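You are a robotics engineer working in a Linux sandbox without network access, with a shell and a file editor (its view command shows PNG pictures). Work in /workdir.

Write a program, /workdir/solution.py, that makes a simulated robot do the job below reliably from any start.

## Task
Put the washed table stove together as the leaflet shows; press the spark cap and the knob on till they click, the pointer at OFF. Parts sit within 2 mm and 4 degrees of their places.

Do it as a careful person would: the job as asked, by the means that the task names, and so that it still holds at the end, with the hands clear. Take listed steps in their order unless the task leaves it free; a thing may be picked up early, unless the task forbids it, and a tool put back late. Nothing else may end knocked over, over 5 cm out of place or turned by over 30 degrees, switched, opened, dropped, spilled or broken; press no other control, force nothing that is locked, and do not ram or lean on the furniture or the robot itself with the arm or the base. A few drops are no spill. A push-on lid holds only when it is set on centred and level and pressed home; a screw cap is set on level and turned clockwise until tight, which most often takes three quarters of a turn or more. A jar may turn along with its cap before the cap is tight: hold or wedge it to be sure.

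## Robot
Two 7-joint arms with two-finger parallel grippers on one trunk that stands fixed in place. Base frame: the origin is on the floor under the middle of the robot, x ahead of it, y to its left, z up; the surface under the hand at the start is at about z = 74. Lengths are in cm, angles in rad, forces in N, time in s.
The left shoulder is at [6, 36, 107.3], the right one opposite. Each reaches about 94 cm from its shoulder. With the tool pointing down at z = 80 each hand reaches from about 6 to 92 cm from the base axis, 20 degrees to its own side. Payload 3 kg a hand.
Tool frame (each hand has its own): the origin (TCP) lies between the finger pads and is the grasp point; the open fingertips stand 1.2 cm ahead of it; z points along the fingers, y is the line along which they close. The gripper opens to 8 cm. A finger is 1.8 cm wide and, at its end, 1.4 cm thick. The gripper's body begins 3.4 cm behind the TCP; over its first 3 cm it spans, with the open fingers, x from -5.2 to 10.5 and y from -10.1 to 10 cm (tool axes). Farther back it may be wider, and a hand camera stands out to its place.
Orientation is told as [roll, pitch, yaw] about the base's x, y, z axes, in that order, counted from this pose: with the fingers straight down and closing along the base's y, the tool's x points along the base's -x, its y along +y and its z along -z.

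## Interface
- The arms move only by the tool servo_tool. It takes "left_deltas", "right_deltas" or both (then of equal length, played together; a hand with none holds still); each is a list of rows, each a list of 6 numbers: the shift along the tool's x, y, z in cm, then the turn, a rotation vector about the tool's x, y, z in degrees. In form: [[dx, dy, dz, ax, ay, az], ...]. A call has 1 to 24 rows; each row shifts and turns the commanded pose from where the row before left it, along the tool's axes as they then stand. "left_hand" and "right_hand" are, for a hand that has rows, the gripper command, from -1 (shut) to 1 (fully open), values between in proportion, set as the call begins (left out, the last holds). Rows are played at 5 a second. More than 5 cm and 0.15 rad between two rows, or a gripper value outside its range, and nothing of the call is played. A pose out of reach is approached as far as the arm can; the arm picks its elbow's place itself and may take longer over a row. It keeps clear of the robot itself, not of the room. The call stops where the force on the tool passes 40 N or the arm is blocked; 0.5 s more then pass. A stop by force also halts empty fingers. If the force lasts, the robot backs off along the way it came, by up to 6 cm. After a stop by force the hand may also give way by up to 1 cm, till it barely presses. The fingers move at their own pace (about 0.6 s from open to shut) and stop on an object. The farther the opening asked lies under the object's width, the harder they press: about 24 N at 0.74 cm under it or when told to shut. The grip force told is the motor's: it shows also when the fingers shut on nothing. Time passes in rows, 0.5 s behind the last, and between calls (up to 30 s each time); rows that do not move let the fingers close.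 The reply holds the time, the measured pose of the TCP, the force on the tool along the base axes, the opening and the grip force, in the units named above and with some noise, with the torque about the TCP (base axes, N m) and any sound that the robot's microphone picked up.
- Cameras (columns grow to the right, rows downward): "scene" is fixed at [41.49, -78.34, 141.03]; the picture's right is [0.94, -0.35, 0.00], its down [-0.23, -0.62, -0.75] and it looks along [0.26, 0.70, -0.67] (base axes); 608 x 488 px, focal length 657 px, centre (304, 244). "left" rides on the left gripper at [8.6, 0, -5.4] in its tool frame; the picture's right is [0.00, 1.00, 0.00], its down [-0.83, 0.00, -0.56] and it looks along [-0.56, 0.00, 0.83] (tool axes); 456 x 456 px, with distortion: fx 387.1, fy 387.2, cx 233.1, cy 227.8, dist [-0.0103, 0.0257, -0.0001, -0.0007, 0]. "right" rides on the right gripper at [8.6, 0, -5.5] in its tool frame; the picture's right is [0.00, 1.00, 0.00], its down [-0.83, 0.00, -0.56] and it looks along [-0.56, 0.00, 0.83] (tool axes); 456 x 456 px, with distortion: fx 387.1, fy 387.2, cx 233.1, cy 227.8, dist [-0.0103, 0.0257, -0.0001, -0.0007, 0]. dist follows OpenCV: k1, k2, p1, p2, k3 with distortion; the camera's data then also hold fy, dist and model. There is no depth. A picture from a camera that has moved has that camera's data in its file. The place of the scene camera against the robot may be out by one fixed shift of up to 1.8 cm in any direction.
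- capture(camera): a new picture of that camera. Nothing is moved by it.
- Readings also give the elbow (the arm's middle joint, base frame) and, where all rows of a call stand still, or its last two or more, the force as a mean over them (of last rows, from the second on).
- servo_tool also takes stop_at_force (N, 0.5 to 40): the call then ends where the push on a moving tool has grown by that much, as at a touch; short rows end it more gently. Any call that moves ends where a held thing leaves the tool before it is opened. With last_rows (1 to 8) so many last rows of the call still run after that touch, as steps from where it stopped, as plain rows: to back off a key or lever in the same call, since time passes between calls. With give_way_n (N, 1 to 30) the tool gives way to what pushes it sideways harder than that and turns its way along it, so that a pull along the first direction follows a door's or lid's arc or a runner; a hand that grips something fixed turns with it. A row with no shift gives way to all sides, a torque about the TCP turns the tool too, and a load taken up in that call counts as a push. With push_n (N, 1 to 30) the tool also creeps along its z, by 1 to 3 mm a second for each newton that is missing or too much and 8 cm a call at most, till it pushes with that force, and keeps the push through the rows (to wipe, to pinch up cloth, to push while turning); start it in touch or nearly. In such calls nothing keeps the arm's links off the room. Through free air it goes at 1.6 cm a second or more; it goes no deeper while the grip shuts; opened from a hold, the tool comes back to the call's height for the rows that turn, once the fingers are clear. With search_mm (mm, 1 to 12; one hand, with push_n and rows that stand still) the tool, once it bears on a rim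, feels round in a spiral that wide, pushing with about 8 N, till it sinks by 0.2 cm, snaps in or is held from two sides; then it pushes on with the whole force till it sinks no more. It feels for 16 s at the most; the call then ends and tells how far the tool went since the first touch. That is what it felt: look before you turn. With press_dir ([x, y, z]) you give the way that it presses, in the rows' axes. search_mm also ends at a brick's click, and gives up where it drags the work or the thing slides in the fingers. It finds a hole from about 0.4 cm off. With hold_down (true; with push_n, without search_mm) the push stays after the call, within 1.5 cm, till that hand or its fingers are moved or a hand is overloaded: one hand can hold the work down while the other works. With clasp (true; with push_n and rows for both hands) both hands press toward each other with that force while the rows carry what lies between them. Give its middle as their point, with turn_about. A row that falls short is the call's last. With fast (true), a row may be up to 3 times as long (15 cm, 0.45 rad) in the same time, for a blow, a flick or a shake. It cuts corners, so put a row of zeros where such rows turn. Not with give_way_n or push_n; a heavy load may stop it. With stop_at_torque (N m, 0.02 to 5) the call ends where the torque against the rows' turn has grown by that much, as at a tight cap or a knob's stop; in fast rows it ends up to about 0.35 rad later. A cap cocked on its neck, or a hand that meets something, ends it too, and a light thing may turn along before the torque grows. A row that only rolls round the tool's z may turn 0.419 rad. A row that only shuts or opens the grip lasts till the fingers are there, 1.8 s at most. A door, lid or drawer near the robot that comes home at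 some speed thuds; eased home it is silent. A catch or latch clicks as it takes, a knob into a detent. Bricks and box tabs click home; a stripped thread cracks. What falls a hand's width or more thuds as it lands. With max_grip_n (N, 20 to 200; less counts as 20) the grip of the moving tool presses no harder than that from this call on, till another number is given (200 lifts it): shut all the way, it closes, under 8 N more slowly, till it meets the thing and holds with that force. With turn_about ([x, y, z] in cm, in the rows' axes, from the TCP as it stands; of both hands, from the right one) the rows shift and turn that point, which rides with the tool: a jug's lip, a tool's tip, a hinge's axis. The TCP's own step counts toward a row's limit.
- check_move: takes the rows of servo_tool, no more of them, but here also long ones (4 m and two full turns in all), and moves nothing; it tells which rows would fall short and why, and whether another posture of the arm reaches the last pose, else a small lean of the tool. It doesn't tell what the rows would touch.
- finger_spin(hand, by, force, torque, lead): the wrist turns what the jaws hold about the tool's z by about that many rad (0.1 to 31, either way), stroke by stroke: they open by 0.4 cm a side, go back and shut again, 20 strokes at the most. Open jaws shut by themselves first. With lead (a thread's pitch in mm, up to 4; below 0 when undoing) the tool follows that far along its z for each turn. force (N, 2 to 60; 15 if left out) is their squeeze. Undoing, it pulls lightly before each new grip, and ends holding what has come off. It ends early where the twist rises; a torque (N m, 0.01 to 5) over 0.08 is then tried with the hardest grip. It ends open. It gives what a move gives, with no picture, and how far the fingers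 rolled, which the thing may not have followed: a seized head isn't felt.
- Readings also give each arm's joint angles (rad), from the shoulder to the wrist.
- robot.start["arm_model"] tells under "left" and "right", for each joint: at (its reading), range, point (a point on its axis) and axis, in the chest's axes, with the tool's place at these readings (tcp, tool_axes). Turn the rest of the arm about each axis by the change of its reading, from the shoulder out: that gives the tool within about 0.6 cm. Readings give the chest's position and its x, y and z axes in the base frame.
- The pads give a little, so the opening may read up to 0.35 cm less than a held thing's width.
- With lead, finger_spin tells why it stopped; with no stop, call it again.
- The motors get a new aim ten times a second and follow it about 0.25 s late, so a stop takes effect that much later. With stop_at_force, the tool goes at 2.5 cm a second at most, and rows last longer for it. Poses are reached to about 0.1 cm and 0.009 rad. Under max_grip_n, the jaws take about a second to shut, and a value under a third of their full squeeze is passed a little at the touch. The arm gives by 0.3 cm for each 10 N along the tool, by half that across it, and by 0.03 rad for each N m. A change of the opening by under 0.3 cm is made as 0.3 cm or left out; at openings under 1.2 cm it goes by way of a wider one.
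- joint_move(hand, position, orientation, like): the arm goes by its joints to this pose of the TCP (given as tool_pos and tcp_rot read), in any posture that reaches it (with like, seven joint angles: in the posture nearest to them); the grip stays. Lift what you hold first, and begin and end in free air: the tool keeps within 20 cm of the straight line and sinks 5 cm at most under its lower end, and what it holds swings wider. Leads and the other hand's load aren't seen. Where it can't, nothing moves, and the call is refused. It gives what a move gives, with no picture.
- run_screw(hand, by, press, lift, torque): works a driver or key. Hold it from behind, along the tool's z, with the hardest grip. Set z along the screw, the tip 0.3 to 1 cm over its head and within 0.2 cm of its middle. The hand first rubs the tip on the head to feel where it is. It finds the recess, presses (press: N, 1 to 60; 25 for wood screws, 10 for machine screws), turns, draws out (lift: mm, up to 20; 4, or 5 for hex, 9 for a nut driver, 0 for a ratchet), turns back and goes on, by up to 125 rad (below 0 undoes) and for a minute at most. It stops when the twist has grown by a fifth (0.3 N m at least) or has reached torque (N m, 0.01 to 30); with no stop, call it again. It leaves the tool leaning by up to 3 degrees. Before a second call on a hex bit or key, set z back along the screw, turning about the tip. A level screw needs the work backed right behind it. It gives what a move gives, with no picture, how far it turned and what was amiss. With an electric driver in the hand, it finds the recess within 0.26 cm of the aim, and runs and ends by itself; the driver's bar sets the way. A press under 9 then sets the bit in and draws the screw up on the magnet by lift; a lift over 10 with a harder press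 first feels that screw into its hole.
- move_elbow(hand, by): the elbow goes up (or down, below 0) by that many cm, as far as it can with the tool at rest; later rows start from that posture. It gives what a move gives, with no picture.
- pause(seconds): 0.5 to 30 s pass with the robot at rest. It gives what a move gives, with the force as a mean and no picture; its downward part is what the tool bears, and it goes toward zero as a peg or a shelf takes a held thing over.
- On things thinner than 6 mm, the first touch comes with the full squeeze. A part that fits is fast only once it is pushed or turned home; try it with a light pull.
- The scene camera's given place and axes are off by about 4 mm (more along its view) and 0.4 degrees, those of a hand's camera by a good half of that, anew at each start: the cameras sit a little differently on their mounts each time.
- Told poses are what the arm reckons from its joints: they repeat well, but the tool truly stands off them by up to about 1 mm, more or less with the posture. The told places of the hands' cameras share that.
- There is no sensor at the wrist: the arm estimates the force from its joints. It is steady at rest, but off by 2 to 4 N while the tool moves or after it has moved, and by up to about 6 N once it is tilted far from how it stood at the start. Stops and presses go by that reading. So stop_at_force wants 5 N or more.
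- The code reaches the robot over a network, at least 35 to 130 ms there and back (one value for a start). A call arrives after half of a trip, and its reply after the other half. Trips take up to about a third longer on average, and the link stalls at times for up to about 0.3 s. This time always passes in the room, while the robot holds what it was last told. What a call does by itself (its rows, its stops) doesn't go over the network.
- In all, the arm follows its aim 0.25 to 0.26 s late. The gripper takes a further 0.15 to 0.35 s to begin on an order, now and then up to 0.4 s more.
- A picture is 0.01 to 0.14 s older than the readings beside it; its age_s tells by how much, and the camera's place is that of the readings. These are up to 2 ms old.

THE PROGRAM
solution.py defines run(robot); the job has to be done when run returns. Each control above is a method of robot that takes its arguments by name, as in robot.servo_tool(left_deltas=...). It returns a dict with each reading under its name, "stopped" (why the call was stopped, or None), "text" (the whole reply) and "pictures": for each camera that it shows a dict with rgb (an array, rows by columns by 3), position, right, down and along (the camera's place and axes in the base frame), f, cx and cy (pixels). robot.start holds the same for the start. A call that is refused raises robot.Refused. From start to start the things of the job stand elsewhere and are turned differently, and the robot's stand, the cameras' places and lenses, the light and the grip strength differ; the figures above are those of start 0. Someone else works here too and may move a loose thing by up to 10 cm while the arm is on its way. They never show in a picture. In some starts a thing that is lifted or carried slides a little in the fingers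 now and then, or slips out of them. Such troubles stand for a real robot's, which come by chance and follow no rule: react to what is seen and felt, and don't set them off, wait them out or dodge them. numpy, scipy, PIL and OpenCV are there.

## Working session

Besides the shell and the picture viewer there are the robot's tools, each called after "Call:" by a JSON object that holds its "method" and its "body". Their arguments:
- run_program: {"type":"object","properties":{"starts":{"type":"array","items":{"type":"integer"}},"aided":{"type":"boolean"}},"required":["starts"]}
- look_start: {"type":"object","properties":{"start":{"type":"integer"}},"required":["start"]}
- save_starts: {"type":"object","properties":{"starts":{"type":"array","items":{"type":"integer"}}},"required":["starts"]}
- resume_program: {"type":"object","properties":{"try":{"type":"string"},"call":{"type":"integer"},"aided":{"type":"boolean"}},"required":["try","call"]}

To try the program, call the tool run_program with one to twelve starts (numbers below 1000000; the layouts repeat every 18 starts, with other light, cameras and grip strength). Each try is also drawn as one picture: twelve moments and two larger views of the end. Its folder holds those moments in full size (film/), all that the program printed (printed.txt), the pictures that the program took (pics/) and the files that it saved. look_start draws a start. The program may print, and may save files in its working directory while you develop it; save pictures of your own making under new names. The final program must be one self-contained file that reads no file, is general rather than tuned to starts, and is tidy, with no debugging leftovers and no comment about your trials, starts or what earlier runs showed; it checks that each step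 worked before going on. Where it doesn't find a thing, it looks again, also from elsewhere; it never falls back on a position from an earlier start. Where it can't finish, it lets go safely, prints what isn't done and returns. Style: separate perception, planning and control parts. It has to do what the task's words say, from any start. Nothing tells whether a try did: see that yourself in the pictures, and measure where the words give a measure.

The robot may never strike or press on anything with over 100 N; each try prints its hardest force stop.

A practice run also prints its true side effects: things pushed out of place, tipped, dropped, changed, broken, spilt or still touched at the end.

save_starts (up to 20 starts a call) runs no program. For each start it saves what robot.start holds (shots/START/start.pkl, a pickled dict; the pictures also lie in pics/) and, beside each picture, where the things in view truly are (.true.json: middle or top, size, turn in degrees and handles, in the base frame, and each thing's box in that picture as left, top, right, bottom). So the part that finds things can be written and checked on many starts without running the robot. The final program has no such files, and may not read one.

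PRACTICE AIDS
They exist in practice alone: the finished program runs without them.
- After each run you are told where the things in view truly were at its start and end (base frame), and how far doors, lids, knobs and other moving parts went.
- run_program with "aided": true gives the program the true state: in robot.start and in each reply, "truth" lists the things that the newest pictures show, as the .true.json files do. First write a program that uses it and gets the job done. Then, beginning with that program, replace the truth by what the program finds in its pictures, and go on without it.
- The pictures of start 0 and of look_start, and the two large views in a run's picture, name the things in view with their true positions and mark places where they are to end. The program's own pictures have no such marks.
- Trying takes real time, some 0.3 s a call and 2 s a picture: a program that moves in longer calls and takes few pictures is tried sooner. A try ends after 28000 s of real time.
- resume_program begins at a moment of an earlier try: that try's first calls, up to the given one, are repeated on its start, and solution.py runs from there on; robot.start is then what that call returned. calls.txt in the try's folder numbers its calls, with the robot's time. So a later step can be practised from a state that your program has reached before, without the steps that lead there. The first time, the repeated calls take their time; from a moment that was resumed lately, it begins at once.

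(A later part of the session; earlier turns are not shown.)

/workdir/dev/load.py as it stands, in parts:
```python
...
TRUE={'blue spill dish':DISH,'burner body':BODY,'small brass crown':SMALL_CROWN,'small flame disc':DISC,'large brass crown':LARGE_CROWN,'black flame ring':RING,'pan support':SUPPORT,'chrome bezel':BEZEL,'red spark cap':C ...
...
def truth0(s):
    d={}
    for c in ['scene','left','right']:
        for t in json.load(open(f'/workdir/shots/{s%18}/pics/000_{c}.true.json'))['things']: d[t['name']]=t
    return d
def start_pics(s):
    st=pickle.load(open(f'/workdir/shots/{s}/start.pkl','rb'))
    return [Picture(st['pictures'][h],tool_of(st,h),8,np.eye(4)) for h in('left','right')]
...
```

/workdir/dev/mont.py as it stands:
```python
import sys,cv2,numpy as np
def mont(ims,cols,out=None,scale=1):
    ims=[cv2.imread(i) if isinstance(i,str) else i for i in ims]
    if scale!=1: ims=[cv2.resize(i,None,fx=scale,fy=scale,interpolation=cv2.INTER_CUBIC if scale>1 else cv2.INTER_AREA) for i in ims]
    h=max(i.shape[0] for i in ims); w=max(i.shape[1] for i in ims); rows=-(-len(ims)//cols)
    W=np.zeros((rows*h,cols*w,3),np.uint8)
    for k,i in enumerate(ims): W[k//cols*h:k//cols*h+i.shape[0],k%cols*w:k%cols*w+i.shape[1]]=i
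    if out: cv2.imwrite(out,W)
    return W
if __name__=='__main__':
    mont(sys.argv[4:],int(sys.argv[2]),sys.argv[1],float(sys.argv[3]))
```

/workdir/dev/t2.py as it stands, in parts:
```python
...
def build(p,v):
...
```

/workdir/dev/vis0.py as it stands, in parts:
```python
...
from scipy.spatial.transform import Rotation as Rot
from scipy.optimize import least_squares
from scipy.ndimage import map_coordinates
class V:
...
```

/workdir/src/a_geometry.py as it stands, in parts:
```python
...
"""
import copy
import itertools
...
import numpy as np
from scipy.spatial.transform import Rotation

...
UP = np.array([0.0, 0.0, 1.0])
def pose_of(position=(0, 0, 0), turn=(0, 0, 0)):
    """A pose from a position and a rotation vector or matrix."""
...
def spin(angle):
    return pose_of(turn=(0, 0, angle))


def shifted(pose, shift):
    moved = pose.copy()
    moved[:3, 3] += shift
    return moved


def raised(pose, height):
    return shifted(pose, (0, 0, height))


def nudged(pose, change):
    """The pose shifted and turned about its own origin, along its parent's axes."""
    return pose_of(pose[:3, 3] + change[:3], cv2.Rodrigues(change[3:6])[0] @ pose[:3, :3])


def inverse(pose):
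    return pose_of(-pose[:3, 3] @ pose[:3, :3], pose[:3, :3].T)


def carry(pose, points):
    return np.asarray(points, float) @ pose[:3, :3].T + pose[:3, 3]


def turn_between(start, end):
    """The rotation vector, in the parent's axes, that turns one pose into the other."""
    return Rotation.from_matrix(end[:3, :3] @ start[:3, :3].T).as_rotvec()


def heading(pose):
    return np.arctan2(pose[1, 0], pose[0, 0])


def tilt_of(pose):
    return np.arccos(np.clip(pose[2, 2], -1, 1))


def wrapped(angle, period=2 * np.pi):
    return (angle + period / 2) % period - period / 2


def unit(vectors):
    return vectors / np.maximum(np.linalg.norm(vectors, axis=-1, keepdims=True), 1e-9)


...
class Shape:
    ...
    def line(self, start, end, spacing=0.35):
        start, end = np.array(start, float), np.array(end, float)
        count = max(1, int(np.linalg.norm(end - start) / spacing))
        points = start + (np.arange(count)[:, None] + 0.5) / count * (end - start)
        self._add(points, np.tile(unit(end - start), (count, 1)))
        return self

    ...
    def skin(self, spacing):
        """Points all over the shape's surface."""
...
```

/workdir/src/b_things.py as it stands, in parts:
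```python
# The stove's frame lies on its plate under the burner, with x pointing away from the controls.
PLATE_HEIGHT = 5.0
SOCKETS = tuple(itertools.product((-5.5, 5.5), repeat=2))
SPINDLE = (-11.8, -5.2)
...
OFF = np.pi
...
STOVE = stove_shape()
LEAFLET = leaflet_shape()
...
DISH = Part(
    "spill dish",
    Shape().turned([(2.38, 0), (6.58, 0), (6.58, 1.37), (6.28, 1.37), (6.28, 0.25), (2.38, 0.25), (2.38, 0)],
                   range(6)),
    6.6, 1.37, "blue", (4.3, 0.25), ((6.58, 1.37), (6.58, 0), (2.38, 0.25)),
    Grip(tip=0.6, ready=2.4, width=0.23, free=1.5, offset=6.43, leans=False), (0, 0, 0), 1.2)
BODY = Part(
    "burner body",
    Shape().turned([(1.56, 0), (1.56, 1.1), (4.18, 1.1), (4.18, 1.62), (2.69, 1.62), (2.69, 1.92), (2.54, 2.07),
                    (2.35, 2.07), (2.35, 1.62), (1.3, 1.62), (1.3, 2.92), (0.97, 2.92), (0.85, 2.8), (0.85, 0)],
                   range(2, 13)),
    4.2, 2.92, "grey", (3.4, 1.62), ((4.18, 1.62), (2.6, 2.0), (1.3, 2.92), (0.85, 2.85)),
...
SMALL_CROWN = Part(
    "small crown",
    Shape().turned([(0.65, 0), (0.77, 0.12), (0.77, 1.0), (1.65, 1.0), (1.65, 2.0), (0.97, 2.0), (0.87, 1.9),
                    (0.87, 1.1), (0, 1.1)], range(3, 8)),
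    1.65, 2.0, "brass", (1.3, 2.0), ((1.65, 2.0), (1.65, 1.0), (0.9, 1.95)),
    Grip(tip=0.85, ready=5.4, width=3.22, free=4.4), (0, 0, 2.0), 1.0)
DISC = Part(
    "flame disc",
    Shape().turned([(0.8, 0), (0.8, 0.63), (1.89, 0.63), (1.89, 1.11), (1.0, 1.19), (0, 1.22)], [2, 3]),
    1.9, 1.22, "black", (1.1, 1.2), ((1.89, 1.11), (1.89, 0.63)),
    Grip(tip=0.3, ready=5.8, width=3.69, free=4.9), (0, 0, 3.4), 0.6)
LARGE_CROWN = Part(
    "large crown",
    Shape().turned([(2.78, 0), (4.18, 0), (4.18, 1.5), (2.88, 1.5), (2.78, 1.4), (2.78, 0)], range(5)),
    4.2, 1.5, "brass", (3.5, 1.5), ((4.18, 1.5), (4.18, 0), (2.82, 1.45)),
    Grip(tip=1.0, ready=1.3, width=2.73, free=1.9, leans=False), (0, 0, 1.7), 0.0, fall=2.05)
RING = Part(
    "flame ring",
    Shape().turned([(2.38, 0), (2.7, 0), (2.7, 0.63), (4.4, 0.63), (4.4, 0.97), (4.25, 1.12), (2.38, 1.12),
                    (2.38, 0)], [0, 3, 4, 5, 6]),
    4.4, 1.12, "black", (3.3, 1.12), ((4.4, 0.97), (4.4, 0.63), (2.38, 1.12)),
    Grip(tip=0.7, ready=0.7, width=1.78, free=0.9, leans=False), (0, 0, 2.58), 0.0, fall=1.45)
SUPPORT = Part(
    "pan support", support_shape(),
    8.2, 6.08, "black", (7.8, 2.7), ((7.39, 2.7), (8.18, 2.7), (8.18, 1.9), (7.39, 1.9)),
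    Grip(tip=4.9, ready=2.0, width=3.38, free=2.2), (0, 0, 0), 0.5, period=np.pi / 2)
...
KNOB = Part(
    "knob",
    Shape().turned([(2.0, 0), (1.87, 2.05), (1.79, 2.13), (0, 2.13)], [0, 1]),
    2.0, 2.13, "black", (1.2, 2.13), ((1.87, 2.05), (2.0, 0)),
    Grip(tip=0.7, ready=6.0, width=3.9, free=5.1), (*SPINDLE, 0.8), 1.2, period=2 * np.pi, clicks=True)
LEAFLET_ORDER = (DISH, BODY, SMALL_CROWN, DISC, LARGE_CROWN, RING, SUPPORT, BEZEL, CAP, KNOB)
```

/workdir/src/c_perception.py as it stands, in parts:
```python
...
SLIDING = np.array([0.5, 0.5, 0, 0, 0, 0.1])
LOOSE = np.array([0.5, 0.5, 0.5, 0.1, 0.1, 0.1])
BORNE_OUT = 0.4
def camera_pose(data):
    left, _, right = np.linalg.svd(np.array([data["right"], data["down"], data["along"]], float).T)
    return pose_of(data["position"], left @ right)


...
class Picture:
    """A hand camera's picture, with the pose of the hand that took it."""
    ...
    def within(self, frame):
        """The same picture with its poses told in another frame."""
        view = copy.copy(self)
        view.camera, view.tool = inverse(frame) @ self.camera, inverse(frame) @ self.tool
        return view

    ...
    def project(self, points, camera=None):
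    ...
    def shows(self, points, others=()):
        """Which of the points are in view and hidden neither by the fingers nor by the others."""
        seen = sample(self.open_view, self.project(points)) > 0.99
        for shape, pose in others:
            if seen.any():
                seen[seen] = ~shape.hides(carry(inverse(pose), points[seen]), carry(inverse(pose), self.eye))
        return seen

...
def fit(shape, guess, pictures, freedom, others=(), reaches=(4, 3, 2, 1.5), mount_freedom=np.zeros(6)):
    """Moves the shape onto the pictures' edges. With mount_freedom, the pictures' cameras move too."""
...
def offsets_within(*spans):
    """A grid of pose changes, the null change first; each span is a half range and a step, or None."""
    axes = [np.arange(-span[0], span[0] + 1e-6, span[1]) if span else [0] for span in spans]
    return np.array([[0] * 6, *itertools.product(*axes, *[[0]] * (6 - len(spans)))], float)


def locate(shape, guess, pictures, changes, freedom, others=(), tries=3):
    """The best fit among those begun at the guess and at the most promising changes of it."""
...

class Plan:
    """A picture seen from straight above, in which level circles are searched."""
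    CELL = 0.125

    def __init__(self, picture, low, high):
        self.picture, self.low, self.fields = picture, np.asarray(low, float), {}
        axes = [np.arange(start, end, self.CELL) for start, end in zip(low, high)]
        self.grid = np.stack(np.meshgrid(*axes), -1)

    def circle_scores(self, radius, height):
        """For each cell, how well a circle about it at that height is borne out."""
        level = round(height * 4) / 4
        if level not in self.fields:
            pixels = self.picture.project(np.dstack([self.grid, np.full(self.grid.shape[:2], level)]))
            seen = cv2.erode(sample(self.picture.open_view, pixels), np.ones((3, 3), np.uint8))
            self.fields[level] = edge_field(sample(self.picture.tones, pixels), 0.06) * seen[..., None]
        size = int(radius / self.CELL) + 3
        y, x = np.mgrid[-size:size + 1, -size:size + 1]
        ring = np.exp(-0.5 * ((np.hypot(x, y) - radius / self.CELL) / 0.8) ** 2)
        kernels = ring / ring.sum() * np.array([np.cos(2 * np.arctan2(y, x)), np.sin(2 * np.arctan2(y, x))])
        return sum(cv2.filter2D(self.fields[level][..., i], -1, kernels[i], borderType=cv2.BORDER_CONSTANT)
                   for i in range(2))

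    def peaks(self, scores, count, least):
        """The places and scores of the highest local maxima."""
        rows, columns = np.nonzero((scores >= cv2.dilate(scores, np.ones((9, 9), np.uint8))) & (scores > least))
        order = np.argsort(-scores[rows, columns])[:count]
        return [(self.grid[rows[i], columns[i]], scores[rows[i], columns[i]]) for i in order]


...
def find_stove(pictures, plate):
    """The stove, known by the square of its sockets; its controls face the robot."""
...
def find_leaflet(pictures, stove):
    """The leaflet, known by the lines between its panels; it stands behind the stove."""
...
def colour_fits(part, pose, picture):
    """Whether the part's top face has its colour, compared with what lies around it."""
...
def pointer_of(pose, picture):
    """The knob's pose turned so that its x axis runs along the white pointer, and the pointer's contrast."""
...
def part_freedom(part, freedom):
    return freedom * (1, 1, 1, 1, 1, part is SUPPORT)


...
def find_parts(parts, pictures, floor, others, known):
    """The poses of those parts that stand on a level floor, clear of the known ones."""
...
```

```bash
cd /workdir; cat > src/d_planning.py <<'E'


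# ======================================================================================
# Planning
# ======================================================================================

FINGERS_DOWN = np.diag([-1.0, 1.0, -1.0, 1.0])
FINGERTIP = 1.2
FINGER = 1.35
CAMERA_PLACE, CAMERA_AXIS = np.array([8.6, 0, -5.45]), np.array([-0.56, 0, 0.83])
HAND_BOXES = np.array([
    [(-2.0, -10.1, -4.9), (2.0, 10.1, -3.4)],
    [(-3.2, -10.4, -10.0), (3.2, 10.4, -4.9)],
    [(-5.2, -3.0, -11.0), (0.0, 3.0, -4.9)],
    [(2.0, -2.5, -9.5), (11.6, 2.5, -4.0)],
    [(-5.3, -3.5, -29.0), (5.3, 3.5, -10.0)],
    [(-3.5, -5.3, -29.0), (3.5, 5.3, -10.0)],
])
LEAST_GAP = 0.45


def hand_pose(position, yaw, lean=0.0, roll=0.0):
    """At yaw 0 the camera is on the robot's side; a positive lean points the fingers away from it."""
    return shifted(spin(yaw) @ pose_of(turn=(roll, -lean, 0)) @ FINGERS_DOWN, position)


def finger_boxes(opening):
    return np.array([np.sort([(-0.95, side * opening / 2, back), (0.95, side * (opening / 2 + thick), front)], 0)
                     for side in (-1, 1)
                     for back, front, thick in ((-0.1, FINGERTIP, 1.4), (-1.4, -0.1, 1.95), (-3.4, -1.4, 2.5))])


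def corners_of(boxes):
    return np.array([corner for low, high in boxes for corner in itertools.product(*zip(low, high))])


def box_gap(points, boxes):
    outside = np.maximum(np.maximum(boxes[:, None, 0] - points, points - boxes[:, None, 1]), 0)
    return np.sqrt((outside ** 2).sum(2).min(initial=100))


@functools.lru_cache(maxsize=32)
def skin_of(shape):
    return shape.skin(0.7)


class Room:
    """What the hands keep clear of. The fingers, but not the hand, may touch the thing that is handled."""

    def __init__(self, floor, wall, things, handled=()):
        self.floor, self.wall, self.things = floor, wall, things
        self.points, self.handled = (
            np.vstack([np.zeros((0, 3))] + [carry(pose, skin_of(shape)) for shape, pose in group])
            for group in (things, handled))

    def handling(self, shape, pose):
        return Room(self.floor, self.wall, self.things, [(shape, pose)])

    def gap(self, tool, opening, load=None, landing=False):
        """The hand's distance from everything. Landing fingers may come as near as they like from above."""
        fingers = finger_boxes(opening)
        hand_corners, finger_corners = carry(tool, corners_of(HAND_BOXES)), carry(tool, corners_of(fingers))
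        low, high = (end(np.vstack([hand_corners, finger_corners]), axis=0) for end in (np.min, np.max))
        near = self.points[((self.points > low - 3) & (self.points < high + 3)).all(1)]
        gaps = [self.wall - high[0], hand_corners[:, 2].min() - self.floor,
                box_gap(carry(inverse(tool), np.vstack([near, self.handled])), HAND_BOXES)]
        if landing:
            near = near[near[:, 2] > finger_corners[:, 2].min()]
        else:
            gaps.append(low[2] - self.floor)
        gaps.append((2 if landing else 1) * box_gap(carry(inverse(tool), near), fingers))
        if load:
            part, in_hand = load
            local = carry(inverse(tool @ in_hand), self.points)
            beside = np.maximum(np.hypot(local[:, 0], local[:, 1]) - part.radius, 0)
            beyond = np.maximum(np.maximum(-local[:, 2], local[:, 2] - part.height), 0)
            gaps += [np.hypot(beside, beyond).min(), (tool @ in_hand)[2, 3] - self.floor]
        return min(gaps)


@dataclass(frozen=True, eq=False)
class Reach:
    """What one arm can do: its wrist lies behind the tool and beside its axis."""
    shoulder: np.ndarray
    roll_range: tuple

    def bearing(self, position):
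        return np.arctan2(position[1] - self.shoulder[1], position[0] - self.shoulder[0])

    def stretch(self, tool):
        axis = tool[:3, 2]
        towards = self.shoulder - (tool[:3, 3] - 20.7 * axis)
        return np.linalg.norm(towards - 8.8 * unit(towards - (towards @ axis) * axis))

    def attitude(self, tool):
        """The tool's tilt as a rotation vector, and its yaw as the wrist has to turn to get there."""
        upright = tool @ FINGERS_DOWN
        tilt = unit(np.cross(UP, upright[:3, 2])) * tilt_of(upright)
        middle = self.bearing(tool[:3, 3]) + np.mean(self.roll_range)
        return tilt, middle + wrapped(heading(pose_of(turn=-tilt) @ upright) - middle)

    def effort(self, tool):
        """How awkward the pose is; infinite if it is out of reach."""
        tilt, yaw = self.attitude(tool)
        roll, stretch = yaw - self.bearing(tool[:3, 3]), self.stretch(tool)
        if stretch > 71.2 or not self.roll_range[0] + 0.2 < roll < self.roll_range[1] - 0.2:
            return np.inf
        return 0.25 * (abs(roll) + abs(yaw)) + 5 * np.linalg.norm(tilt) + 0.03 * stretch + 0.4 * max(stretch - 68, 0)

    def steps(self, start, end, stride, turn=0.135):
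        """Poses at even steps from after the start up to the end."""
        (tilt, yaw), (end_tilt, end_yaw) = self.attitude(start), self.attitude(end)
        shift = end[:3, 3] - start[:3, 3]
        angle = np.hypot(end_yaw - yaw, np.linalg.norm(end_tilt - tilt)) * (1 + 0.3 * np.linalg.norm(end_tilt - tilt))
        count = int(max(np.linalg.norm(shift) / stride, angle / turn)) + 1
        return [shifted(pose_of(turn=tilt + share * (end_tilt - tilt)) @ hand_pose(0, yaw + share * (end_yaw - yaw)),
                        start[:3, 3] + share * shift) for share in np.arange(1, count + 1) / count]


def easiest(options, penalty):
    """Of options given as (effort, choice), the one with the least effort plus penalty, and that sum."""
    best, least = None, np.inf
    for effort, choice in sorted(options, key=lambda option: option[0]):
        if effort >= least:
            break
        total = effort + penalty(choice)
        if total < least:
            best, least = choice, total
    return best, least


def crowding(room, tool, opening, rise):
    """A penalty for coming down onto the pose close to other things; infinite if the hand does not fit."""
    gap = room.gap(tool, opening, landing=True)
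    for height in (rise / 2, rise):
        if gap > LEAST_GAP:
            gap = min(gap, room.gap(raised(tool, height), opening, landing=True))
    return np.inf if gap < LEAST_GAP else 3 * max(1 / gap - 0.5, 0)


def plan_view(reach, room, target, distance, attitudes):
    """A pose from which the camera looks at the target, at the first attitude that is free."""
    for attitude in attitudes:
        tool = hand_pose(0, *attitude)
        eye = target - distance * tool[:3, :3] @ CAMERA_AXIS
        tool = shifted(tool, eye - tool[:3, :3] @ CAMERA_PLACE)
        if np.isfinite(reach.effort(tool)) and room.gap(tool, 8) > 2.5:
            return tool
    return None


def hover_height(part):
    return max(part.height - part.grip.tip, 0) + 2.8


SEAT_HOVER = 4.5


def grasp_on(part, turn, lean, flank):
    """The tool's pose in the part's frame."""
    height = part.grip.tip + FINGERTIP * np.cos(lean) + 0.9 * abs(np.sin(lean))
    return spin(turn) @ hand_pose((0, flank * part.grip.offset, height), 0, lean)


def plan_setting(reach, room, part, in_hand, place, period):
    """The tool's pose for setting the held part down at a place, where it may be turned by the period."""
    room = room.handling(part.shape, place)
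    tools = [place @ spin(turn) @ inverse(in_hand) for turn in np.arange(0, 6.2, period or np.pi / 12)]
    return easiest([(reach.effort(tool), tool) for tool in tools],
                   lambda tool: crowding(room, tool, max(part.grip.free, part.grip.width), SEAT_HOVER))


def plan_grasp(reaches, room, part, pose, place, period):
    """The arm and the grasp with which the part can be taken where it is and set down at the place."""
    turns = np.pi / 4 + np.arange(4) * np.pi / 2 if part is SUPPORT else np.arange(24) * np.pi / 12
    leans = (0, 0.12, -0.12, 0.24, -0.24, -0.45, -0.65, -0.85) if part.grip.leans else (0,)
    grasps = [grasp_on(part, *choice) for choice in itertools.product(turns, leans, (1, -1)[:1 + (part is DISH)])]
    around = room.handling(part.shape, pose)

    def penalty(choice):
        side, grasp = choice
        taking = crowding(around, pose @ grasp, max(part.grip.ready, part.grip.width), hover_height(part))
        if not np.isfinite(taking):
            return taking
        return taking + plan_setting(reaches[side], room, part, inverse(grasp), place, period)[1] - 1.5

    return easiest([(reaches[side].effort(pose @ grasp) + 1.5, (side, grasp)) for side in reaches for grasp in grasps],
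                   penalty)[0]


def plan_route(reach, room, start, end, opening, load=None):
    """Waypoints that lift the hand, take it across as low as is safe and lower it; None if there is no way."""
    def clear(waypoints, margin):
        return all(reach.stretch(pose) < 71.6 and room.gap(pose, opening, load) > margin
                   for first, second in zip(waypoints, waypoints[1:])
                   for pose in reach.steps(first, second, 2 * margin + 0.2))

    def ways_out(pose):
        margin = min(0.8 * room.gap(pose, opening, load), 0.8)
        for back, aside in ((0, 0), (7, 0), (0, -5), (0, 5), (14, 0), (7, -7), (7, 7), (16, -7), (16, 7), (24, 0)):
            bend = shifted(pose, (0, aside, 0))
            way = [pose] + [bend] * bool(aside) + [shifted(bend, (-back, 0, 0))] * bool(back)
            if clear(way, margin):
                yield way, margin

    pairs = itertools.product(ways_out(start), list(ways_out(end)))
    for (out, out_margin), (back, back_margin) in sorted(pairs, key=lambda pair: len(pair[0][0]) + len(pair[1][0])):
        for lift in (0, 1.5, 3, 5, 7, 9, 12, 16):
            level = max(out[-1][2, 3], back[-1][2, 3]) + lift
            first, last = (raised(pose, level - pose[2, 3]) for pose in (out[-1], back[-1]))
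            if clear([first, last], 1.3) and clear([out[-1], first], out_margin) \
                    and clear([back[-1], last], back_margin):
                return out[1:] + [first, last] + back[::-1]
    return None
E
sed -i 's/^import copy$/import copy\nimport functools/' src/a_geometry.py
cat > src/e_control.py <<'E'


# ======================================================================================
# Control
# ======================================================================================

class Unfinished(Exception):
    """The job cannot go on; the text says why."""


class Arm:
    """One arm with its gripper and camera."""
    GUARD = 7

    def __init__(self, robot, side):
        self.robot, self.side = robot, side
        start, model = robot.start, robot.start["arm_model"][side]
        shoulder = np.array(start["chest position"]) + np.array(model["point"][0]) @ np.array(start["chest axes"])
        self.reach = Reach(shoulder, tuple(model["range"][-1]))
        self.clicked = False
        self._read(start)
        self.aim, self.asked = self.pose, self.opening
        self.mount = inverse(self.pose) @ camera_pose(start["pictures"][side])
        self.mount_error = np.eye(4)

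    def _read(self, reply):
        turn = Rotation.from_euler("xyz", reply[f"{self.side}_tcp_rot"]).as_matrix()
        self.pose = pose_of(reply[f"{self.side}_tool_pos"], turn) @ FINGERS_DOWN
        self.opening = reply[f"{self.side}_grip_width"]
        self.clicked |= any(word in line for line in reply["text"].splitlines() if line.startswith("heard")
                            for word in ("snap", "click"))

    def _servo(self, rows, **options):
        """Plays the rows; tells whether they ran to their end."""
        for first in range(0, len(rows), 24):
            reply = self.robot.servo_tool(**{f"{self.side}_deltas": rows[first:first + 24]}, **options)
            self._read(reply)
            if reply["stopped"]:
                self.aim = self.pose
                return False
        return True

    def picture(self, data=None):
        data = data or self.robot.capture(camera=self.side)["pictures"][self.side]
        return Picture(data, camera_pose(data) @ inverse(self.mount), self.opening, self.mount_error)

    def follow(self, waypoints, stride=2.5, **options):
        """Moves the aim through the waypoints, with a halt at each so that no corner is cut."""
        rows = []
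        for waypoint in waypoints:
            if np.abs(waypoint - self.aim).max() < 1e-3:
                continue
            rows += [[0.0] * 6] * bool(rows)
            for pose in self.reach.steps(self.aim, waypoint, stride):
                step, self.aim = inverse(self.aim) @ pose, pose
                rows.append([*step[:3, 3].tolist(), *np.degrees(turn_between(np.eye(4), step)).tolist()])
        return self._servo(rows, **options)

    def go(self, target, guarded=True):
        """A short straight move that allows for how far the tool now stands off its aim."""
        change = np.concatenate([target[:3, 3] - self.pose[:3, 3], turn_between(self.pose, target)])
        return self.follow([nudged(self.aim, change)], 0.5, **({"stop_at_force": self.GUARD} if guarded else {}))

    def settle(self, target):
        for _ in range(4):
            miss = np.abs(target[:3, 3] - self.pose[:3, 3])
            if miss[:2].max() < 0.035 and miss[2] < 0.06 and np.linalg.norm(turn_between(self.pose, target)) < 0.006:
                break
            if not self.go(target):
                return False
        return True

    def lower(self, target, entry):
        """Comes down onto the target, lined up before the last stretch; tells whether it got there."""
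        if all(self.go(raised(target, entry + height)) for height in (1.0, 0.6)) \
                and self.settle(raised(target, entry + 0.25)):
            self.go(target)
        return self.pose[2, 3] - target[2, 3] < 0.2

    def rise(self, height):
        return self.follow([raised(self.aim, height)], 1.2)

    def set_opening(self, opening):
        if abs(opening - self.asked) > 0.05:
            self.asked = opening
            self._servo([[0.0] * 6] * 5, **{f"{self.side}_hand": opening / 4 - 1})

    def push_down(self, force):
        self._servo([[0.0] * 6] * 8, push_n=force)
        self.aim = self.pose


def note(*words):
    pass


class Fitter:
    """Keeps track of where everything is and fits the parts one by one."""

    def __init__(self, robot):
        self.robot = robot
        self.arms = {side: Arm(robot, side) for side in ("left", "right")}
        self.reaches = {side: arm.reach for side, arm in self.arms.items()}
        self.stove_for = {}   # the stove's pose as each arm reckons it
        self.leaflet = None
        self.loose = {}       # poses in the base frame
        self.fitted = {}      # poses in the stove's frame
        self.cleared = []     # places on the table from which parts were taken

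    # ----- what is known

    @property
    def stove(self):
        return self.stove_for["right"]

    @property
    def floor(self):
        return self.stove[2, 3] - PLATE_HEIGHT

    def on_stove(self, but=None):
        return [(part.shape, pose) for part, pose in self.fitted.items() if part is not but]

    def things(self, but=None):
        return [(STOVE, self.stove), (LEAFLET, self.leaflet),
                *[(shape, self.stove @ pose) for shape, pose in self.on_stove(but)],
                *[(part.shape, pose) for part, pose in self.loose.items() if part is not but]]

    def room(self, but=None):
        wall = carry(self.leaflet, [(12.9, -21, 0), (12.9, 21, 0)])[:, 0].max()
        return Room(self.floor, wall, self.things(but))

    def seat(self, side, part):
        """Where the part is to be let go: on the stove's axis, as far as the part below allows."""
        place = np.array(part.seat, float) + (0, 0, part.fall + 0.08 * part.clicks)
        if part in RESTS_ON:
            astray = self.fitted[RESTS_ON[part]][:2, 3]
            place[:2] = astray - (0 if part.fall else np.clip(astray, -0.04, 0.04))
        return self.stove_for[side] @ pose_of(place, (0, 0, OFF if part is KNOB else 0))

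    # ----- getting about

    def travel(self, arm, end, load=None, but=None):
        """Takes the hand to the pose by a free way; tells whether it got there."""
        for other in self.arms.values():
            if other is not arm:
                self.park(other)
        return self._route(arm, end, load, but)

    def _route(self, arm, end, load=None, but=None):
        route = plan_route(arm.reach, self.room(but), arm.aim, end, arm.opening, load)
        if route is None:
            raise Unfinished(f"the {arm.side} hand finds no free way")
        return arm.follow(route)

    def park(self, arm):
        rest = hand_pose((38, 1.25 * arm.reach.shoulder[1], 102), 0)
        if np.abs(arm.aim - rest).max() > 0.5:
            self._route(arm, rest)

    def look(self, arm, target, distance, attitudes=None):
        """A picture of the target, or None if the arm cannot get a view of it."""
        yaw = arm.reach.bearing(target) / 2
        attitudes = attitudes or [(yaw + turn, lean) for lean in (0, 0.25, 0.5) for turn in (0, 0.6, -0.6)]
        tool = plan_view(arm.reach, self.room(), np.asarray(target, float), distance, attitudes)
        return arm.picture() if tool is not None and self.travel(arm, tool) else None

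    def nearer_arm(self, place):
        return self.arms["left" if place[1] > self.stove[1, 3] else "right"]

    # ----- finding things

    def survey(self):
        pictures = [arm.picture(self.robot.start["pictures"][side]) for side, arm in self.arms.items()]
        found = find_stove(pictures, TABLE + PLATE_HEIGHT)
        for side, y in (("left", 18), ("right", -18), ("left", 8), ("right", -8), ("left", 40), ("right", -40)):
            if found and found.backing > 0.55 and found.count > 180:
                break
            arm, other = self.arms[side], self.arms["right" if side == "left" else "left"]
            other.follow([hand_pose((38, 1.25 * other.reach.shoulder[1], 108), 0)])
            arm.follow([hand_pose((45, y, 108), 0)])
            pictures.append(arm.picture())
            found = find_stove(pictures[-1:], TABLE + PLATE_HEIGHT)
        else:
            raise Unfinished("the stove is not to be seen")
        self.stove_for = dict.fromkeys(self.arms, found.pose)
        self.leaflet = find_leaflet(pictures, found.pose).pose
        wide = []
        for arm in self.arms.values():
            self.calibrate(arm)
            side = np.sign(arm.reach.shoulder[1])
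            wide += [self.look(arm, carry(self.stove, (x, side * y, -PLATE_HEIGHT)), 42)
                     for x, y in ((9, 20), (-7, 26))]
        wide = [picture for picture in wide if picture]
        leaflet = find_leaflet(wide, self.stove)
        note("leaflet", leaflet.pose[:3, 3], heading(leaflet.pose), leaflet.backing)
        self.leaflet = leaflet.pose
        self.loose = find_parts(LEAFLET_ORDER, wide, self.floor, self.things(), {})
        for part in LEAFLET_ORDER:
            if part not in self.loose:
                self.search(part, self.stove[:3, 3])

    def calibrate(self, arm):
        """Works out how the camera sits on the hand from several views of the stove."""
        stove, pictures = self.stove_for[arm.side], []
        yaw = arm.reach.bearing(stove[:3, 3])
        for x, distance, turn, lean, roll in ((-5, 27, 0, 0, 0), (-3, 17, 1.1, 0, 0), (-4, 17, 0, 0.35, 0),
                                              (-3, 17, -1.1, 0, 0), (-6, 19, 0, -0.15, 0.3)):
            attitudes = [(yaw + share * turn, lean + extra, share * roll)
                         for extra in (0, 0.15) for share in (1, 0.6)]
            picture = self.look(arm, carry(stove, (x, 0, 0)), distance, attitudes)
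            if picture is None:
                continue
            pictures.append(picture)
            stove = locate(STOVE, stove, [picture], offsets_within((0.9, 0.1), (0.9, 0.1)), LOOSE * 0.2).pose
            picture.camera = self.stove_for[arm.side] @ inverse(stove) @ picture.camera
        note("unused")
E
python3 - <<'E'
s=open('/workdir/src/b_things.py').read()
s=s.replace("PLATE_HEIGHT = 5.0\n","TABLE = 74.0\nPLATE_HEIGHT = 5.0\n")
s+="RESTS_ON = {SMALL_CROWN: BODY, DISC: SMALL_CROWN, LARGE_CROWN: BODY, RING: LARGE_CROWN}\n"
open('/workdir/src/b_things.py','w').write(s)
E
```

```text
(no output)
```

```bash
cd /workdir; python3 - <<'E'
s=open('src/c_perception.py').read()
s=s.replace('''class Plan:''','''def calibrate(pictures, guess):
    """The stove's fit and the error in the camera's told place on the hand, from several views."""
    spread = np.array([0.5, 0.5, 0.25, 0.002, 0.002, 0.03, 0.25, 0.25, 0.25, 0.008, 0.008, 0.008])
    marks = np.array([(*place, 0.5) for place in (*SOCKETS, SPINDLE, SPARK_STEM, (0, 0))])
    sightings = []
    for picture in pictures:
        seen = locate(STOVE, guess, [picture], offsets_within((1.2, 0.1), (1.2, 0.1)), LOOSE * (1, 1, 1, 0.1, 0.1, 0.3))
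        shown = picture.shows(carry(seen.pose, marks))
        sightings.append((picture, marks[shown], picture.project(carry(seen.pose, marks[shown]))))

    def misses(state):
        pose, mount = nudged(guess, state[:6]), pose_of(state[6:9], state[9:])
        gaps = [picture.project(carry(pose, points), picture.camera @ mount) - pixels
                for picture, points, pixels in sightings]
        return np.concatenate([np.concatenate(gaps).ravel(), state / spread])

    state = least_squares(misses, np.zeros(12), loss="soft_l1", x_scale=spread).x
    for picture in pictures:
        picture.camera = picture.camera @ pose_of(state[6:9], state[9:])
    found = fit(STOVE, nudged(guess, state[:6]), pictures, spread[:6], (), (3, 2, 1.5, 1.5), spread[6:])
    return found, inverse(pictures[0].told) @ pictures[0].camera


class Plan:''')
s+='''

def sight_standing(part, guess, picture, others):
    """The part's pose in a near picture, if it stands within a finger's width of the guess."""
    turns = (0.06, 0.02) if part is SUPPORT else None
    changes = offsets_within((1.2, 0.15), (1.2, 0.15), None, None, None, turns)
    found = locate(part.shape, guess, [picture], changes, part_freedom(part, SLIDING + (0, 0, 0.04, 0, 0, 0)), others)
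    note("standing", part.name, found.pose[:3, 3], found.backing, found.count)
    if found.backing < BORNE_OUT or not colour_fits(part, found.pose, picture):
        return None
    return pointer_of(found.pose, picture)[0] if part is KNOB else found.pose


def sight_held(part, guess, picture):
    """The held part's pose in the tool's frame, or None if the picture does not show it there."""
    view = picture.within(picture.tool)
    found = fit(part.shape, guess, [view], np.array([0.1, 0.06, 0.03, 0.015, 0.02, 0.01 * (part is SUPPORT)]))
    changes = offsets_within((0.9, 0.15), None, (0.75, 0.15), None, (0.3, 0.06))
    slid = locate(part.shape, guess, [view], changes, part_freedom(part, LOOSE * (1, 0.2, 1, 0.5, 1, 0.3)))
    note("held", part.name, found.pose[:3, 3], turn_between(guess, found.pose), found.backing, found.count,
         "slid", slid.pose[:3, 3], turn_between(guess, slid.pose), slid.backing)
    if slid.backing > found.backing + 0.07:
        found = slid
    if found.backing < 0.3:
        return None
    return pointer_of(found.pose, view)[0] if part is KNOB else found.pose


def sight_seated(part, view, others):
    """The part's pose in the stove's frame, if it lies on or close to its seat."""
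    seat = pose_of(part.seat)
    turns = (0.06, 0.02) if part is SUPPORT else None
    found = locate(part.shape, seat, [view], offsets_within((0.3, 0.1), (0.3, 0.1), None, None, None, turns),
                   part_freedom(part, np.array([0.2, 0.2, 0.01, 0.002, 0.002, 0.03])), others, tries=2)
    changes = offsets_within((1.0, 0.2), (1.0, 0.2), (0.6, 0.2), (0.09, 0.09), (0.09, 0.09)) + (0, 0, 0.5, 0, 0, 0)
    perched = locate(part.shape, seat, [view], changes, part_freedom(part, LOOSE), others, tries=4)
    note("seated", part.name, found.pose[:3, 3] - part.seat, found.backing, found.count,
         "perched", perched.pose[:3, 3] - part.seat, tilt_of(perched.pose), perched.backing)
    if perched.backing > found.backing + 0.07:
        found = perched
    if found.backing < 0.3:
        return None
    return pointer_of(found.pose, view)[0] if part is KNOB else found.pose
'''
open('src/c_perception.py','w').write(s)
s=open('src/a_geometry.py').read()
s=s.replace("from scipy.spatial","from scipy.optimize import least_squares\nfrom scipy.spatial")
open('src/a_geometry.py','w').write(s)
s=open('src/e_control.py').read()
s=s[:s.index('    def calibrate(self, arm):')]+'''    def calibrate(self, arm):
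        """Works out how the camera sits on the hand from several views of the stove."""
        stove, pictures = self.stove_for[arm.side], []
        yaw = arm.reach.bearing(stove[:3, 3]) / 2
        for x, distance, turn, lean, roll in ((-5, 27, 0, 0, 0), (-3, 17, 1.1, 0, 0), (-4, 18, 0, 0.35, 0),
                                              (-3, 17, -1.1, 0, 0), (-6, 20, 0, -0.15, 0.3)):
            attitudes = [(yaw + share * turn, lean + extra, share * roll) for extra in (0, 0.15) for share in (1, 0.6)]
            pictures.append(self.look(arm, carry(stove, (x, 0, 0)), distance, attitudes))
        found, arm.mount_error = calibrate([picture for picture in pictures if picture], stove)
        note("calibrated", arm.side, found.pose[:3, 3], turn_between(np.eye(4), found.pose), found.backing,
             arm.mount_error[:3, 3], turn_between(np.eye(4), arm.mount_error), sum(map(bool, pictures)))
        if found.backing < BORNE_OUT:
            raise Unfinished("the stove cannot be made out from near by")
        self.stove_for[arm.side] = found.pose

    def search(self, part, near):
        """Looks for the part all over the table, nearest places first."""
        self.loose.pop(part, None)
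        spots = [carry(self.stove, (x, y, -PLATE_HEIGHT)) for x in (-12, 2, 16) for y in (-32, -17, 0, 17, 34)]
        for spot in sorted(spots, key=lambda spot: np.linalg.norm((spot - near)[:2])):
            picture = self.look(self.nearer_arm(spot), spot, 36)
            if picture and self.spot(part, picture):
                return
        raise Unfinished(f"the {part.name} is not to be found")

    def spot(self, part, picture):
        known = {other: pose for other, pose in self.loose.items() if other is not part}
        found = find_parts([part], [picture], self.floor, self.things(part), known)
        self.loose.update(found)
        return bool(found)

    def check_stove(self, arm, picture, load):
        """Corrects the stove's pose by a near picture; tells whether the stove is where it was."""
        stove = self.stove_for[arm.side]
        others = self.on_stove() + [(shape, inverse(stove) @ pose) for shape, pose in load]
        found = locate(STOVE, np.eye(4), [picture.within(stove)], offsets_within((0.3, 0.1), (0.3, 0.1)),
                       np.array([0.05, 0.05, 0.01, 0, 0, 0.002]), others, tries=2)
        note("stove", found.pose[:3, 3], heading(found.pose), found.backing, found.count)
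        if found.count > 30 and found.backing > BORNE_OUT:
            self.stove_for[arm.side] = stove @ found.pose

    # ----- handling parts

    def take(self, arm, part, grasp):
        """Picks the part up; gives its pose in the tool's frame, or None if it is not in the hand."""
        grip, pose = part.grip, self.loose[part]
        self.park_others(arm)
        arm.set_opening(grip.ready)
        self.travel(arm, raised(pose @ grasp, hover_height(part)))
        picture = arm.picture()
        guess = raised(pose, self.stove_for[arm.side][2, 3] - PLATE_HEIGHT - pose[2, 3])
        seen = sight_standing(part, guess, picture, self.things(part))
        if seen is None:
            if not self.spot(part, picture):
                self.search(part, pose[:3, 3])
            return None
        self.loose[part] = seen
        tool = (seen if part is SUPPORT else shifted(pose, seen[:3, 3] - pose[:3, 3])) @ grasp
        if arm.lower(tool, part.height - grip.tip):
            arm.set_opening(grip.hold)
            note("grip", part.name, arm.pose[:3, 3] - tool[:3, 3], arm.opening)
            if self.holds(arm, part):
                in_hand = inverse(arm.pose) @ seen
                in_hand[1, 3] = inverse(grasp)[1, 3]
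                self.cleared.append(self.loose.pop(part)[:3, 3])
                arm.rise(2.5)
                return sight_held(part, in_hand, arm.picture())
            arm.set_opening(grip.ready)
        arm.follow([raised(tool, hover_height(part))], 1.2)
        return None

    def park_others(self, arm):
        for other in self.arms.values():
            if other is not arm:
                self.park(other)

    @staticmethod
    def holds(arm, part):
        return abs(arm.opening - part.grip.width) < min(0.4, 0.6 * part.grip.width)

    def put_on_seat(self, arm, part, in_hand):
        """Carries the held part over its seat, lowers it and lets go."""
        for attempt in range(4):
            tool, _ = plan_setting(arm.reach, self.room(), part, in_hand, self.seat(arm.side, part), part.period)
            if tool is None:
                raise Unfinished(f"the hand cannot set the {part.name} down")
            self.travel(arm, raised(tool, SEAT_HOVER - part.fall), (part, in_hand))
            picture = arm.picture()
            in_hand = sight_held(part, in_hand, picture) if self.holds(arm, part) else None
            if in_hand is None:
                return False
            self.check_stove(arm, picture, [(part.shape, picture.tool @ in_hand)])
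            tool = lined_up(tool, in_hand, self.seat(arm.side, part), part.period)
            arrived = arm.lower(tool, part.entry)
            note("set", part.name, arrived, arm.pose[:3, 3] - tool[:3, 3], turn_between(tool, arm.pose))
            if arrived:
                arm.set_opening(part.grip.free)
                arm.rise(SEAT_HOVER)
                return True
            arm.follow([raised(tool, SEAT_HOVER - part.fall)], 1.2)
        raise Unfinished(f"the {part.name} does not go into its seat")

    def inspect(self, arm, part):
        """Measures how the part lies at its seat, from where the hand stands."""
        pose = sight_seated(part, arm.picture().within(self.stove_for[arm.side]), [(STOVE, np.eye(4))] + self.on_stove(part))
        if pose is not None:
            self.fitted[part] = pose
        return pose

    def press(self, arm, part):
        """Presses the part on with the shut fingertips until it clicks."""
        top = self.stove_for[arm.side] @ self.fitted[part] @ pose_of((0, 0, part.height + FINGERTIP))
        tools = [hand_pose(top[:3, 3], yaw) for yaw in np.arange(24) * np.pi / 12]
        room = self.room(part)
        tool, _ = easiest([(arm.reach.effort(tool), tool) for tool in tools], lambda tool: crowding(room, tool, 0, 2))
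        arm.set_opening(0)
        self.travel(arm, raised(tool, 2.5))
        arm.lower(raised(tool, -0.1), 0.3)
        for force in (22, 30, 30):
            if not arm.clicked:
                arm.push_down(force)
                note("push", force, arm.pose[:3, 3] - tool[:3, 3], arm.clicked)
        arm.rise(3.5)

    def fit_part(self, part):
        for _ in range(6):
            choice = plan_grasp(self.reaches, self.room(part), part, self.loose[part], self.seat("right", part), part.period)
            if choice is None:
                raise Unfinished(f"no hand can get at the {part.name}")
            arm = self.arms[choice[0]]
            note("plan", part.name, arm.side, arm.reach.attitude(self.loose[part] @ choice[1]))
            arm.clicked = False
            in_hand = self.take(arm, part, choice[1])
            if in_hand is None:
                if part not in self.loose:
                    self.search(part, arm.pose[:3, 3])
                continue
            if not self.put_on_seat(arm, part, in_hand) or self.inspect(arm, part) is None:
                self.search(part, arm.pose[:3, 3])
                continue
            if part.clicks:
                self.press(arm, part)
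                self.inspect(arm, part)
            return
        raise Unfinished(f"the {part.name} could not be fitted")


def run(robot):
    fitter = Fitter(robot)
    try:
        fitter.survey()
        for part in LEAFLET_ORDER:
            fitter.fit_part(part)
        for arm in fitter.arms.values():
            fitter.park(arm)
    except Unfinished as reason:
        print("Not done:", reason)
'''
s=s.replace('''        for other in self.arms.values():
            if other is not arm:
                self.park(other)
        return self._route(arm, end, load, but)''','''        self.park_others(arm)
        return self._route(arm, end, load, but)''')
s=s.replace('''def note(*words):
    pass


''','')
open('src/e_control.py','w').write(s)
s=open('src/d_planning.py').read()
s=s.replace('''def plan_grasp(''','''def lined_up(tool, in_hand, place, period):
    """The tool's pose, turned as little as may be, that brings the held part exactly to the place."""
    turn = heading(inverse(place) @ tool @ in_hand)
    return place @ spin(turn - wrapped(turn, period) if period else turn) @ inverse(in_hand)


def plan_grasp(''')
open('src/d_planning.py','w').write(s)
E
cat > dev/debug_tail.py <<'E'


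# ---- development only
import pickle as _pickle, time as _time
np.set_printoptions(precision=3, suppress=True, linewidth=200)
_state = dict(n=0, truth={}, t=0)
def note(*words):
    print(f"[{_state['t']:.0f}s p{_state['n'] - 1}]", *[round(float(w), 3) if isinstance(w, (float, np.floating)) else w for w in words])
_picture = Arm.picture
def _saving_picture(self, data=None):
    if data is None:
        rep = self.robot.capture(camera=self.side); data = rep["pictures"][self.side]
        for t in rep.get("truth", []): _state['truth'][t['name']] = t
    p = _picture(self, data)
    ok, png = cv2.imencode('.png', data['rgb'])
    _pickle.dump(dict(data={k: v for k, v in data.items() if k != 'rgb'}, png=png, tool=p.tool, opening=self.opening, mount=self.mount_error, side=self.side, truth=dict(_state['truth'])), open(f"p{_state['n']:03d}.pkl", 'wb'))
    _state['n'] += 1
    return p
Arm.picture = _saving_picture
_read0 = Arm._read
def _read1(self, reply):
    _read0(self, reply); _state['t'] = reply['time_s']
    heard = [l for l in reply['text'].splitlines() if 'heard' in l]
    if reply['stopped'] or heard: note('  reply', self.side, self.pose[:3, 3], reply[self.side + '_ft_force'], self.opening, (reply['stopped'] or '')[:110], heard)
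Arm._read = _read1
E
cat > dev/build.sh <<'E'
#!/bin/bash
# build.sh [extra files]: development build
cd /workdir; cat src/[a-e]_*.py dev/debug_tail.py "$@" > solution.py; python3 -c "import ast;ast.parse(open('solution.py').read())"
E
chmod +x dev/build.sh; dev/build.sh
cat >> dev/load.py <<'E'
def note(*w): print(*[round(float(x),3) if isinstance(x,(float,np.floating)) else x for x in w])
def pic(run,n):
    d=pickle.load(open(glob.glob(f'/workdir/runs/{run}*')[0]+f'/p{n:03d}.pkl','rb')); data=dict(d['data'],rgb=cv2.imdecode(d['png'],1))
    p=Picture(data,d['tool'],d['opening'],d['mount']); p.truth=d['truth']; p.side=d['side']; return p
REACH={'left':Reach(np.array([6,36,107.3]),(-3.648,2.077)),'right':Reach(np.array([6,-36,107.3]),(-2.077,3.648))}
def layout(s):
    T=truth0(s); st=pose_of(np.array(T['table stove']['centre'])+[2.5,0,1.5])
    if 'stove leaflet' in T: t=T['stove leaflet']; L=pose_of((t['centre'][0],t['centre'][1],74),(0,0,np.radians(t['yaw']+90)))@pose_of((-6.6,0,0))
    else: L=find_leaflet(start_pics(s),st).pose
    loose={p:pose_of((*T[n]['centre'][:2],74),(0,0,np.radians(T[n]['yaw']-90))) for n,p in TRUE.items() if n in T}
    return st,L,loose
E
cat > dev/u2.py <<'E'
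from load import *
for s in map(int,sys.argv[1:]):
    st,L,loose=layout(s); F=Fitter.__new__(Fitter); F.stove_for=dict(left=st,right=st); F.leaflet=L; F.loose=loose; F.fitted={}; t=time.time(); out=[]
    for p in LEAFLET_ORDER:
        if p in loose:
            c=plan_grasp(REACH,F.room(p),p,loose[p],F.seat('right',p),p.period)
            if c is None: out.append('NONE')
            else:
                R=REACH[c[0]]; tool=loose[p]@c[1]; tl,yw=R.attitude(tool); put,_=plan_setting(R,F.room(p),p,inverse(c[1]),F.seat('right',p),p.period)
                r1=plan_route(R,F.room(),hand_pose((38,1.25*R.shoulder[1],102),0),raised(tool,hover_height(p)),p.grip.ready)
                r2=plan_route(R,F.room(p),raised(tool,2.5),raised(put,SEAT_HOVER-p.fall),p.grip.width,(p,inverse(c[1])))
                out.append(f"{c[0][0]}{np.degrees(yw):.0f}/{np.degrees(np.linalg.norm(tl)):.0f}>{np.degrees(R.attitude(put)[1]):.0f} g{F.room(p).gap(tool,max(p.grip.ready,p.grip.width),landing=True):.1f}"+('' if r1 else '!1')+('' if r2 else '!2'))
            loose.pop(p)
        F.fitted[p]=pose_of(p.seat)
    print(s,' | '.join(out),round(time.time()-t,1))
E
cd dev; python3 u2.py $(seq 0 17)
```

```text
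0 r-6/0>-0 g3.9 | r1/0>-0 g2.5 | l-100/0>-0 g2.3 | l-85/0>0 g1.4 | r3/0>15 g5.6 | l-2/0>-30 g5.3 | l-48/0>-45 g7.5 | r-7/7>-0 g4.0 | l2/7>-15 g1.0 | r189/0>-0 g0.9 8.9
1 r9/0>-0 g3.1 | r33/0>-0 g2.5 | l-62/0>-0 g1.6 | l6/0>-0 g3.7 | r8/0>-0 g5.0 | l-4/0>-15 g3.7 | l-36/0>-45 g5.6 | r13/7>-0 g4.0 | l-82/7>-15 g1.6 | r-1/7>150 g3.3 11.3
2 r-5/0>-0 g3.4 | r3/0>-0 g1.8 | l-86/0>0 g2.0 | l-64/0>0 g1.4 | r-9/0>15 g5.6 | l-10/0>-30 g5.3 | l25/0>-45 g9.5 | r47/7>-0 g1.8 | l1/0>-45 g1.7 | r72/0>-30 g2.3 6.5
3 r3/0>-0 g5.2 | r33/0>15 g2.0 | l-76/0>0 g1.7 | l-91/0>0 g1.4 | r2/0>15 g5.6 | l8/0>-15 g4.9 | l-31/7>-45 g4.2 | r1/7>-0 g2.3 | l-69/0>-45 g2.4 | r-66/0>45 g5.3 7.6
4 r-0/0>-0 g4.3 | r37/0>15 g2.1 | l15/0>0 g2.9 | l-65/14>-0 g1.2 | r1/0>0 g5.6 | l-1/0>0 g5.3 | l-45/0>-45 g5.7 | r-9/7>-0 g4.0 | l-7/0>-45 g5.2 | r56/0>-0 g3.9 10.0
5 r1/0>-0 g4.2 | r13/0>-0 g2.2 | l-54/0>-0 g1.7 | l-34/0>-0 g2.3 | r11/0>-0 g5.6 | l7/0>-15 g5.3 | l40/0>-45 g3.1 | r11/7>-0 g4.0 | l-3/0>-45 g5.2 | r31/0>15 g2.1 8.9
6 r8/0>-0 g3.1 | r7/0>15 g1.8 | l-101/0>-0 g2.0 | l-48/0>-0 g1.4 | r6/0>15 g5.6 | l2/0>-30 g5.3 | l31/0>-45 g9.5 | r-9/7>-0 g4.0 | l4/7>-15 g1.5 | r172/0>-0 g2.3 8.9
7 r-1/0>-0 g4.5 | r21/0>30 g1.9 | l-112/0>0 g3.3 | l-3/0>-0 g4.9 | r1/0>15 g5.6 | l-2/0>-15 g3.7 | l20/0>-45 g7.4 | r-0/7>-0 g4.0 | l-58/0>-45 g1.7 | r186/0>45 g1.7 10.1
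8 l-33/0>-30 g2.9 | l-55/0>-15 g2.1 | l-21/7>-0 g1.3 | l-34/0>-0 g2.0 | r7/0>15 g5.0 | l14/0>-15 g3.2 | l-40/0>-45 g5.6 | r31/7>-0 g4.0 | l7/0>-45 g5.2 | r5/0>-0 g5.3 10.3
9 r8/0>-0 g4.6 | r6/0>-0 g1.8 | l-71/0>-0 g2.6 | l-30/0>-0 g1.4 | r10/0>15 g5.6 | l-0/0>-15 g4.3 | l-34/0>-45 g6.1 | r-1/7>-0 g4.0 | l-6/0>-45 g5.2 | r42/0>210 g1.3 9.2
10 r0/0>-0 g4.1 | r17/0>15 g2.3 | l-22/0>-0 g1.6 | l9/0>-0 g4.6 | r1/0>15 g5.6 | l-25/0>-15 g2.1 | l-43/0>-45 g5.0 | r-1/7>-0 g4.0 | l5/0>-45 g5.2 | r107/0>-30 g3.1 7.6
11 r4/0>-0 g4.3 | l-37/0>-15 g1.8 | l-10/0>-0 g2.6 | l-14/0>0 g1.6 | r11/0>15 g5.6 | l-5/0>-15 g5.3 | l39/0>-45 g3.6 | r-6/7>-0 g4.0 | l-77/0>-45 g1.7 | NONE 9.0
12 r7/0>-0 g5.2 | l-36/0>-15 g1.8 | l-48/0>-0 g0.5 | l-84/0>-0 g1.4 | r9/0>15 g5.6 | l2/0>-15 g5.3 | l12/0>-45 g7.7 | r10/7>-0 g4.0 | NONE 8.5
13 r-1/0>-0 g4.5 | r26/0>0 g4.0 | l-45/0>-0 g3.0 | l-71/0>-0 g2.1 | r13/0>-0 g5.6 | l9/0>-15 g3.9 | l-11/0>-45 g9.5 | r-1/7>-0 g4.0 | l6/0>-45 g5.2 | NONE 7.9
14 r-1/0>-0 g3.7 | r33/0>15 g1.9 | l-43/0>-0 g2.3 | l-101/0>-0 g1.8 | r5/0>15 g5.0 | l-5/0>-15 g5.1 | l35/0>-45 g2.5 | r2/7>-0 g3.1 | l-86/0>-45 g1.8 | r-47/0>45 g5.3 8.3
15 r3/0>-0 g3.1 | r11/0>-0 g1.8 | l33/0>-0 g2.0 | l-90/0>-0 g1.9 | r-6/0>15 g5.6 | l1/0>-30 g3.7 | l-11/0>-45 g5.0 | r3/7>-0 g4.0 | l-0/0>-45 g5.2 | r100/0>-15 g1.9 8.4
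16 r-2/0>-0 g4.3 | r29/0>15 g1.9 | l45/7>-0 g0.6 | l-50/0>-0 g1.9 | r3/0>15 g5.6 | l2/0>-15 g5.3 | l-5/0>-45 g9.5 | r2/7>-0 g4.0 | l-6/7>-15 g1.5 | NONE 8.0
17 r1/0>-0 g5.0 | l-37/0>-15 g1.8 | l-94/0>-0 g1.0 | l-22/0>-0 g2.7 | l-35/0>-15 g5.6 | l5/0>-15 g5.3 | l-42/7>-45 g2.8 | r12/7>0 g4.0 | l-86/0>-45 g2.2 | r-79/0>15 g0.8 9.7
```

```bash
cd /workdir; sed -i 's/+ 5 \* np.linalg.norm(tilt)/+ 14 * np.linalg.norm(tilt)/' src/d_planning.py; dev/build.sh
```

```text
(no output)
```

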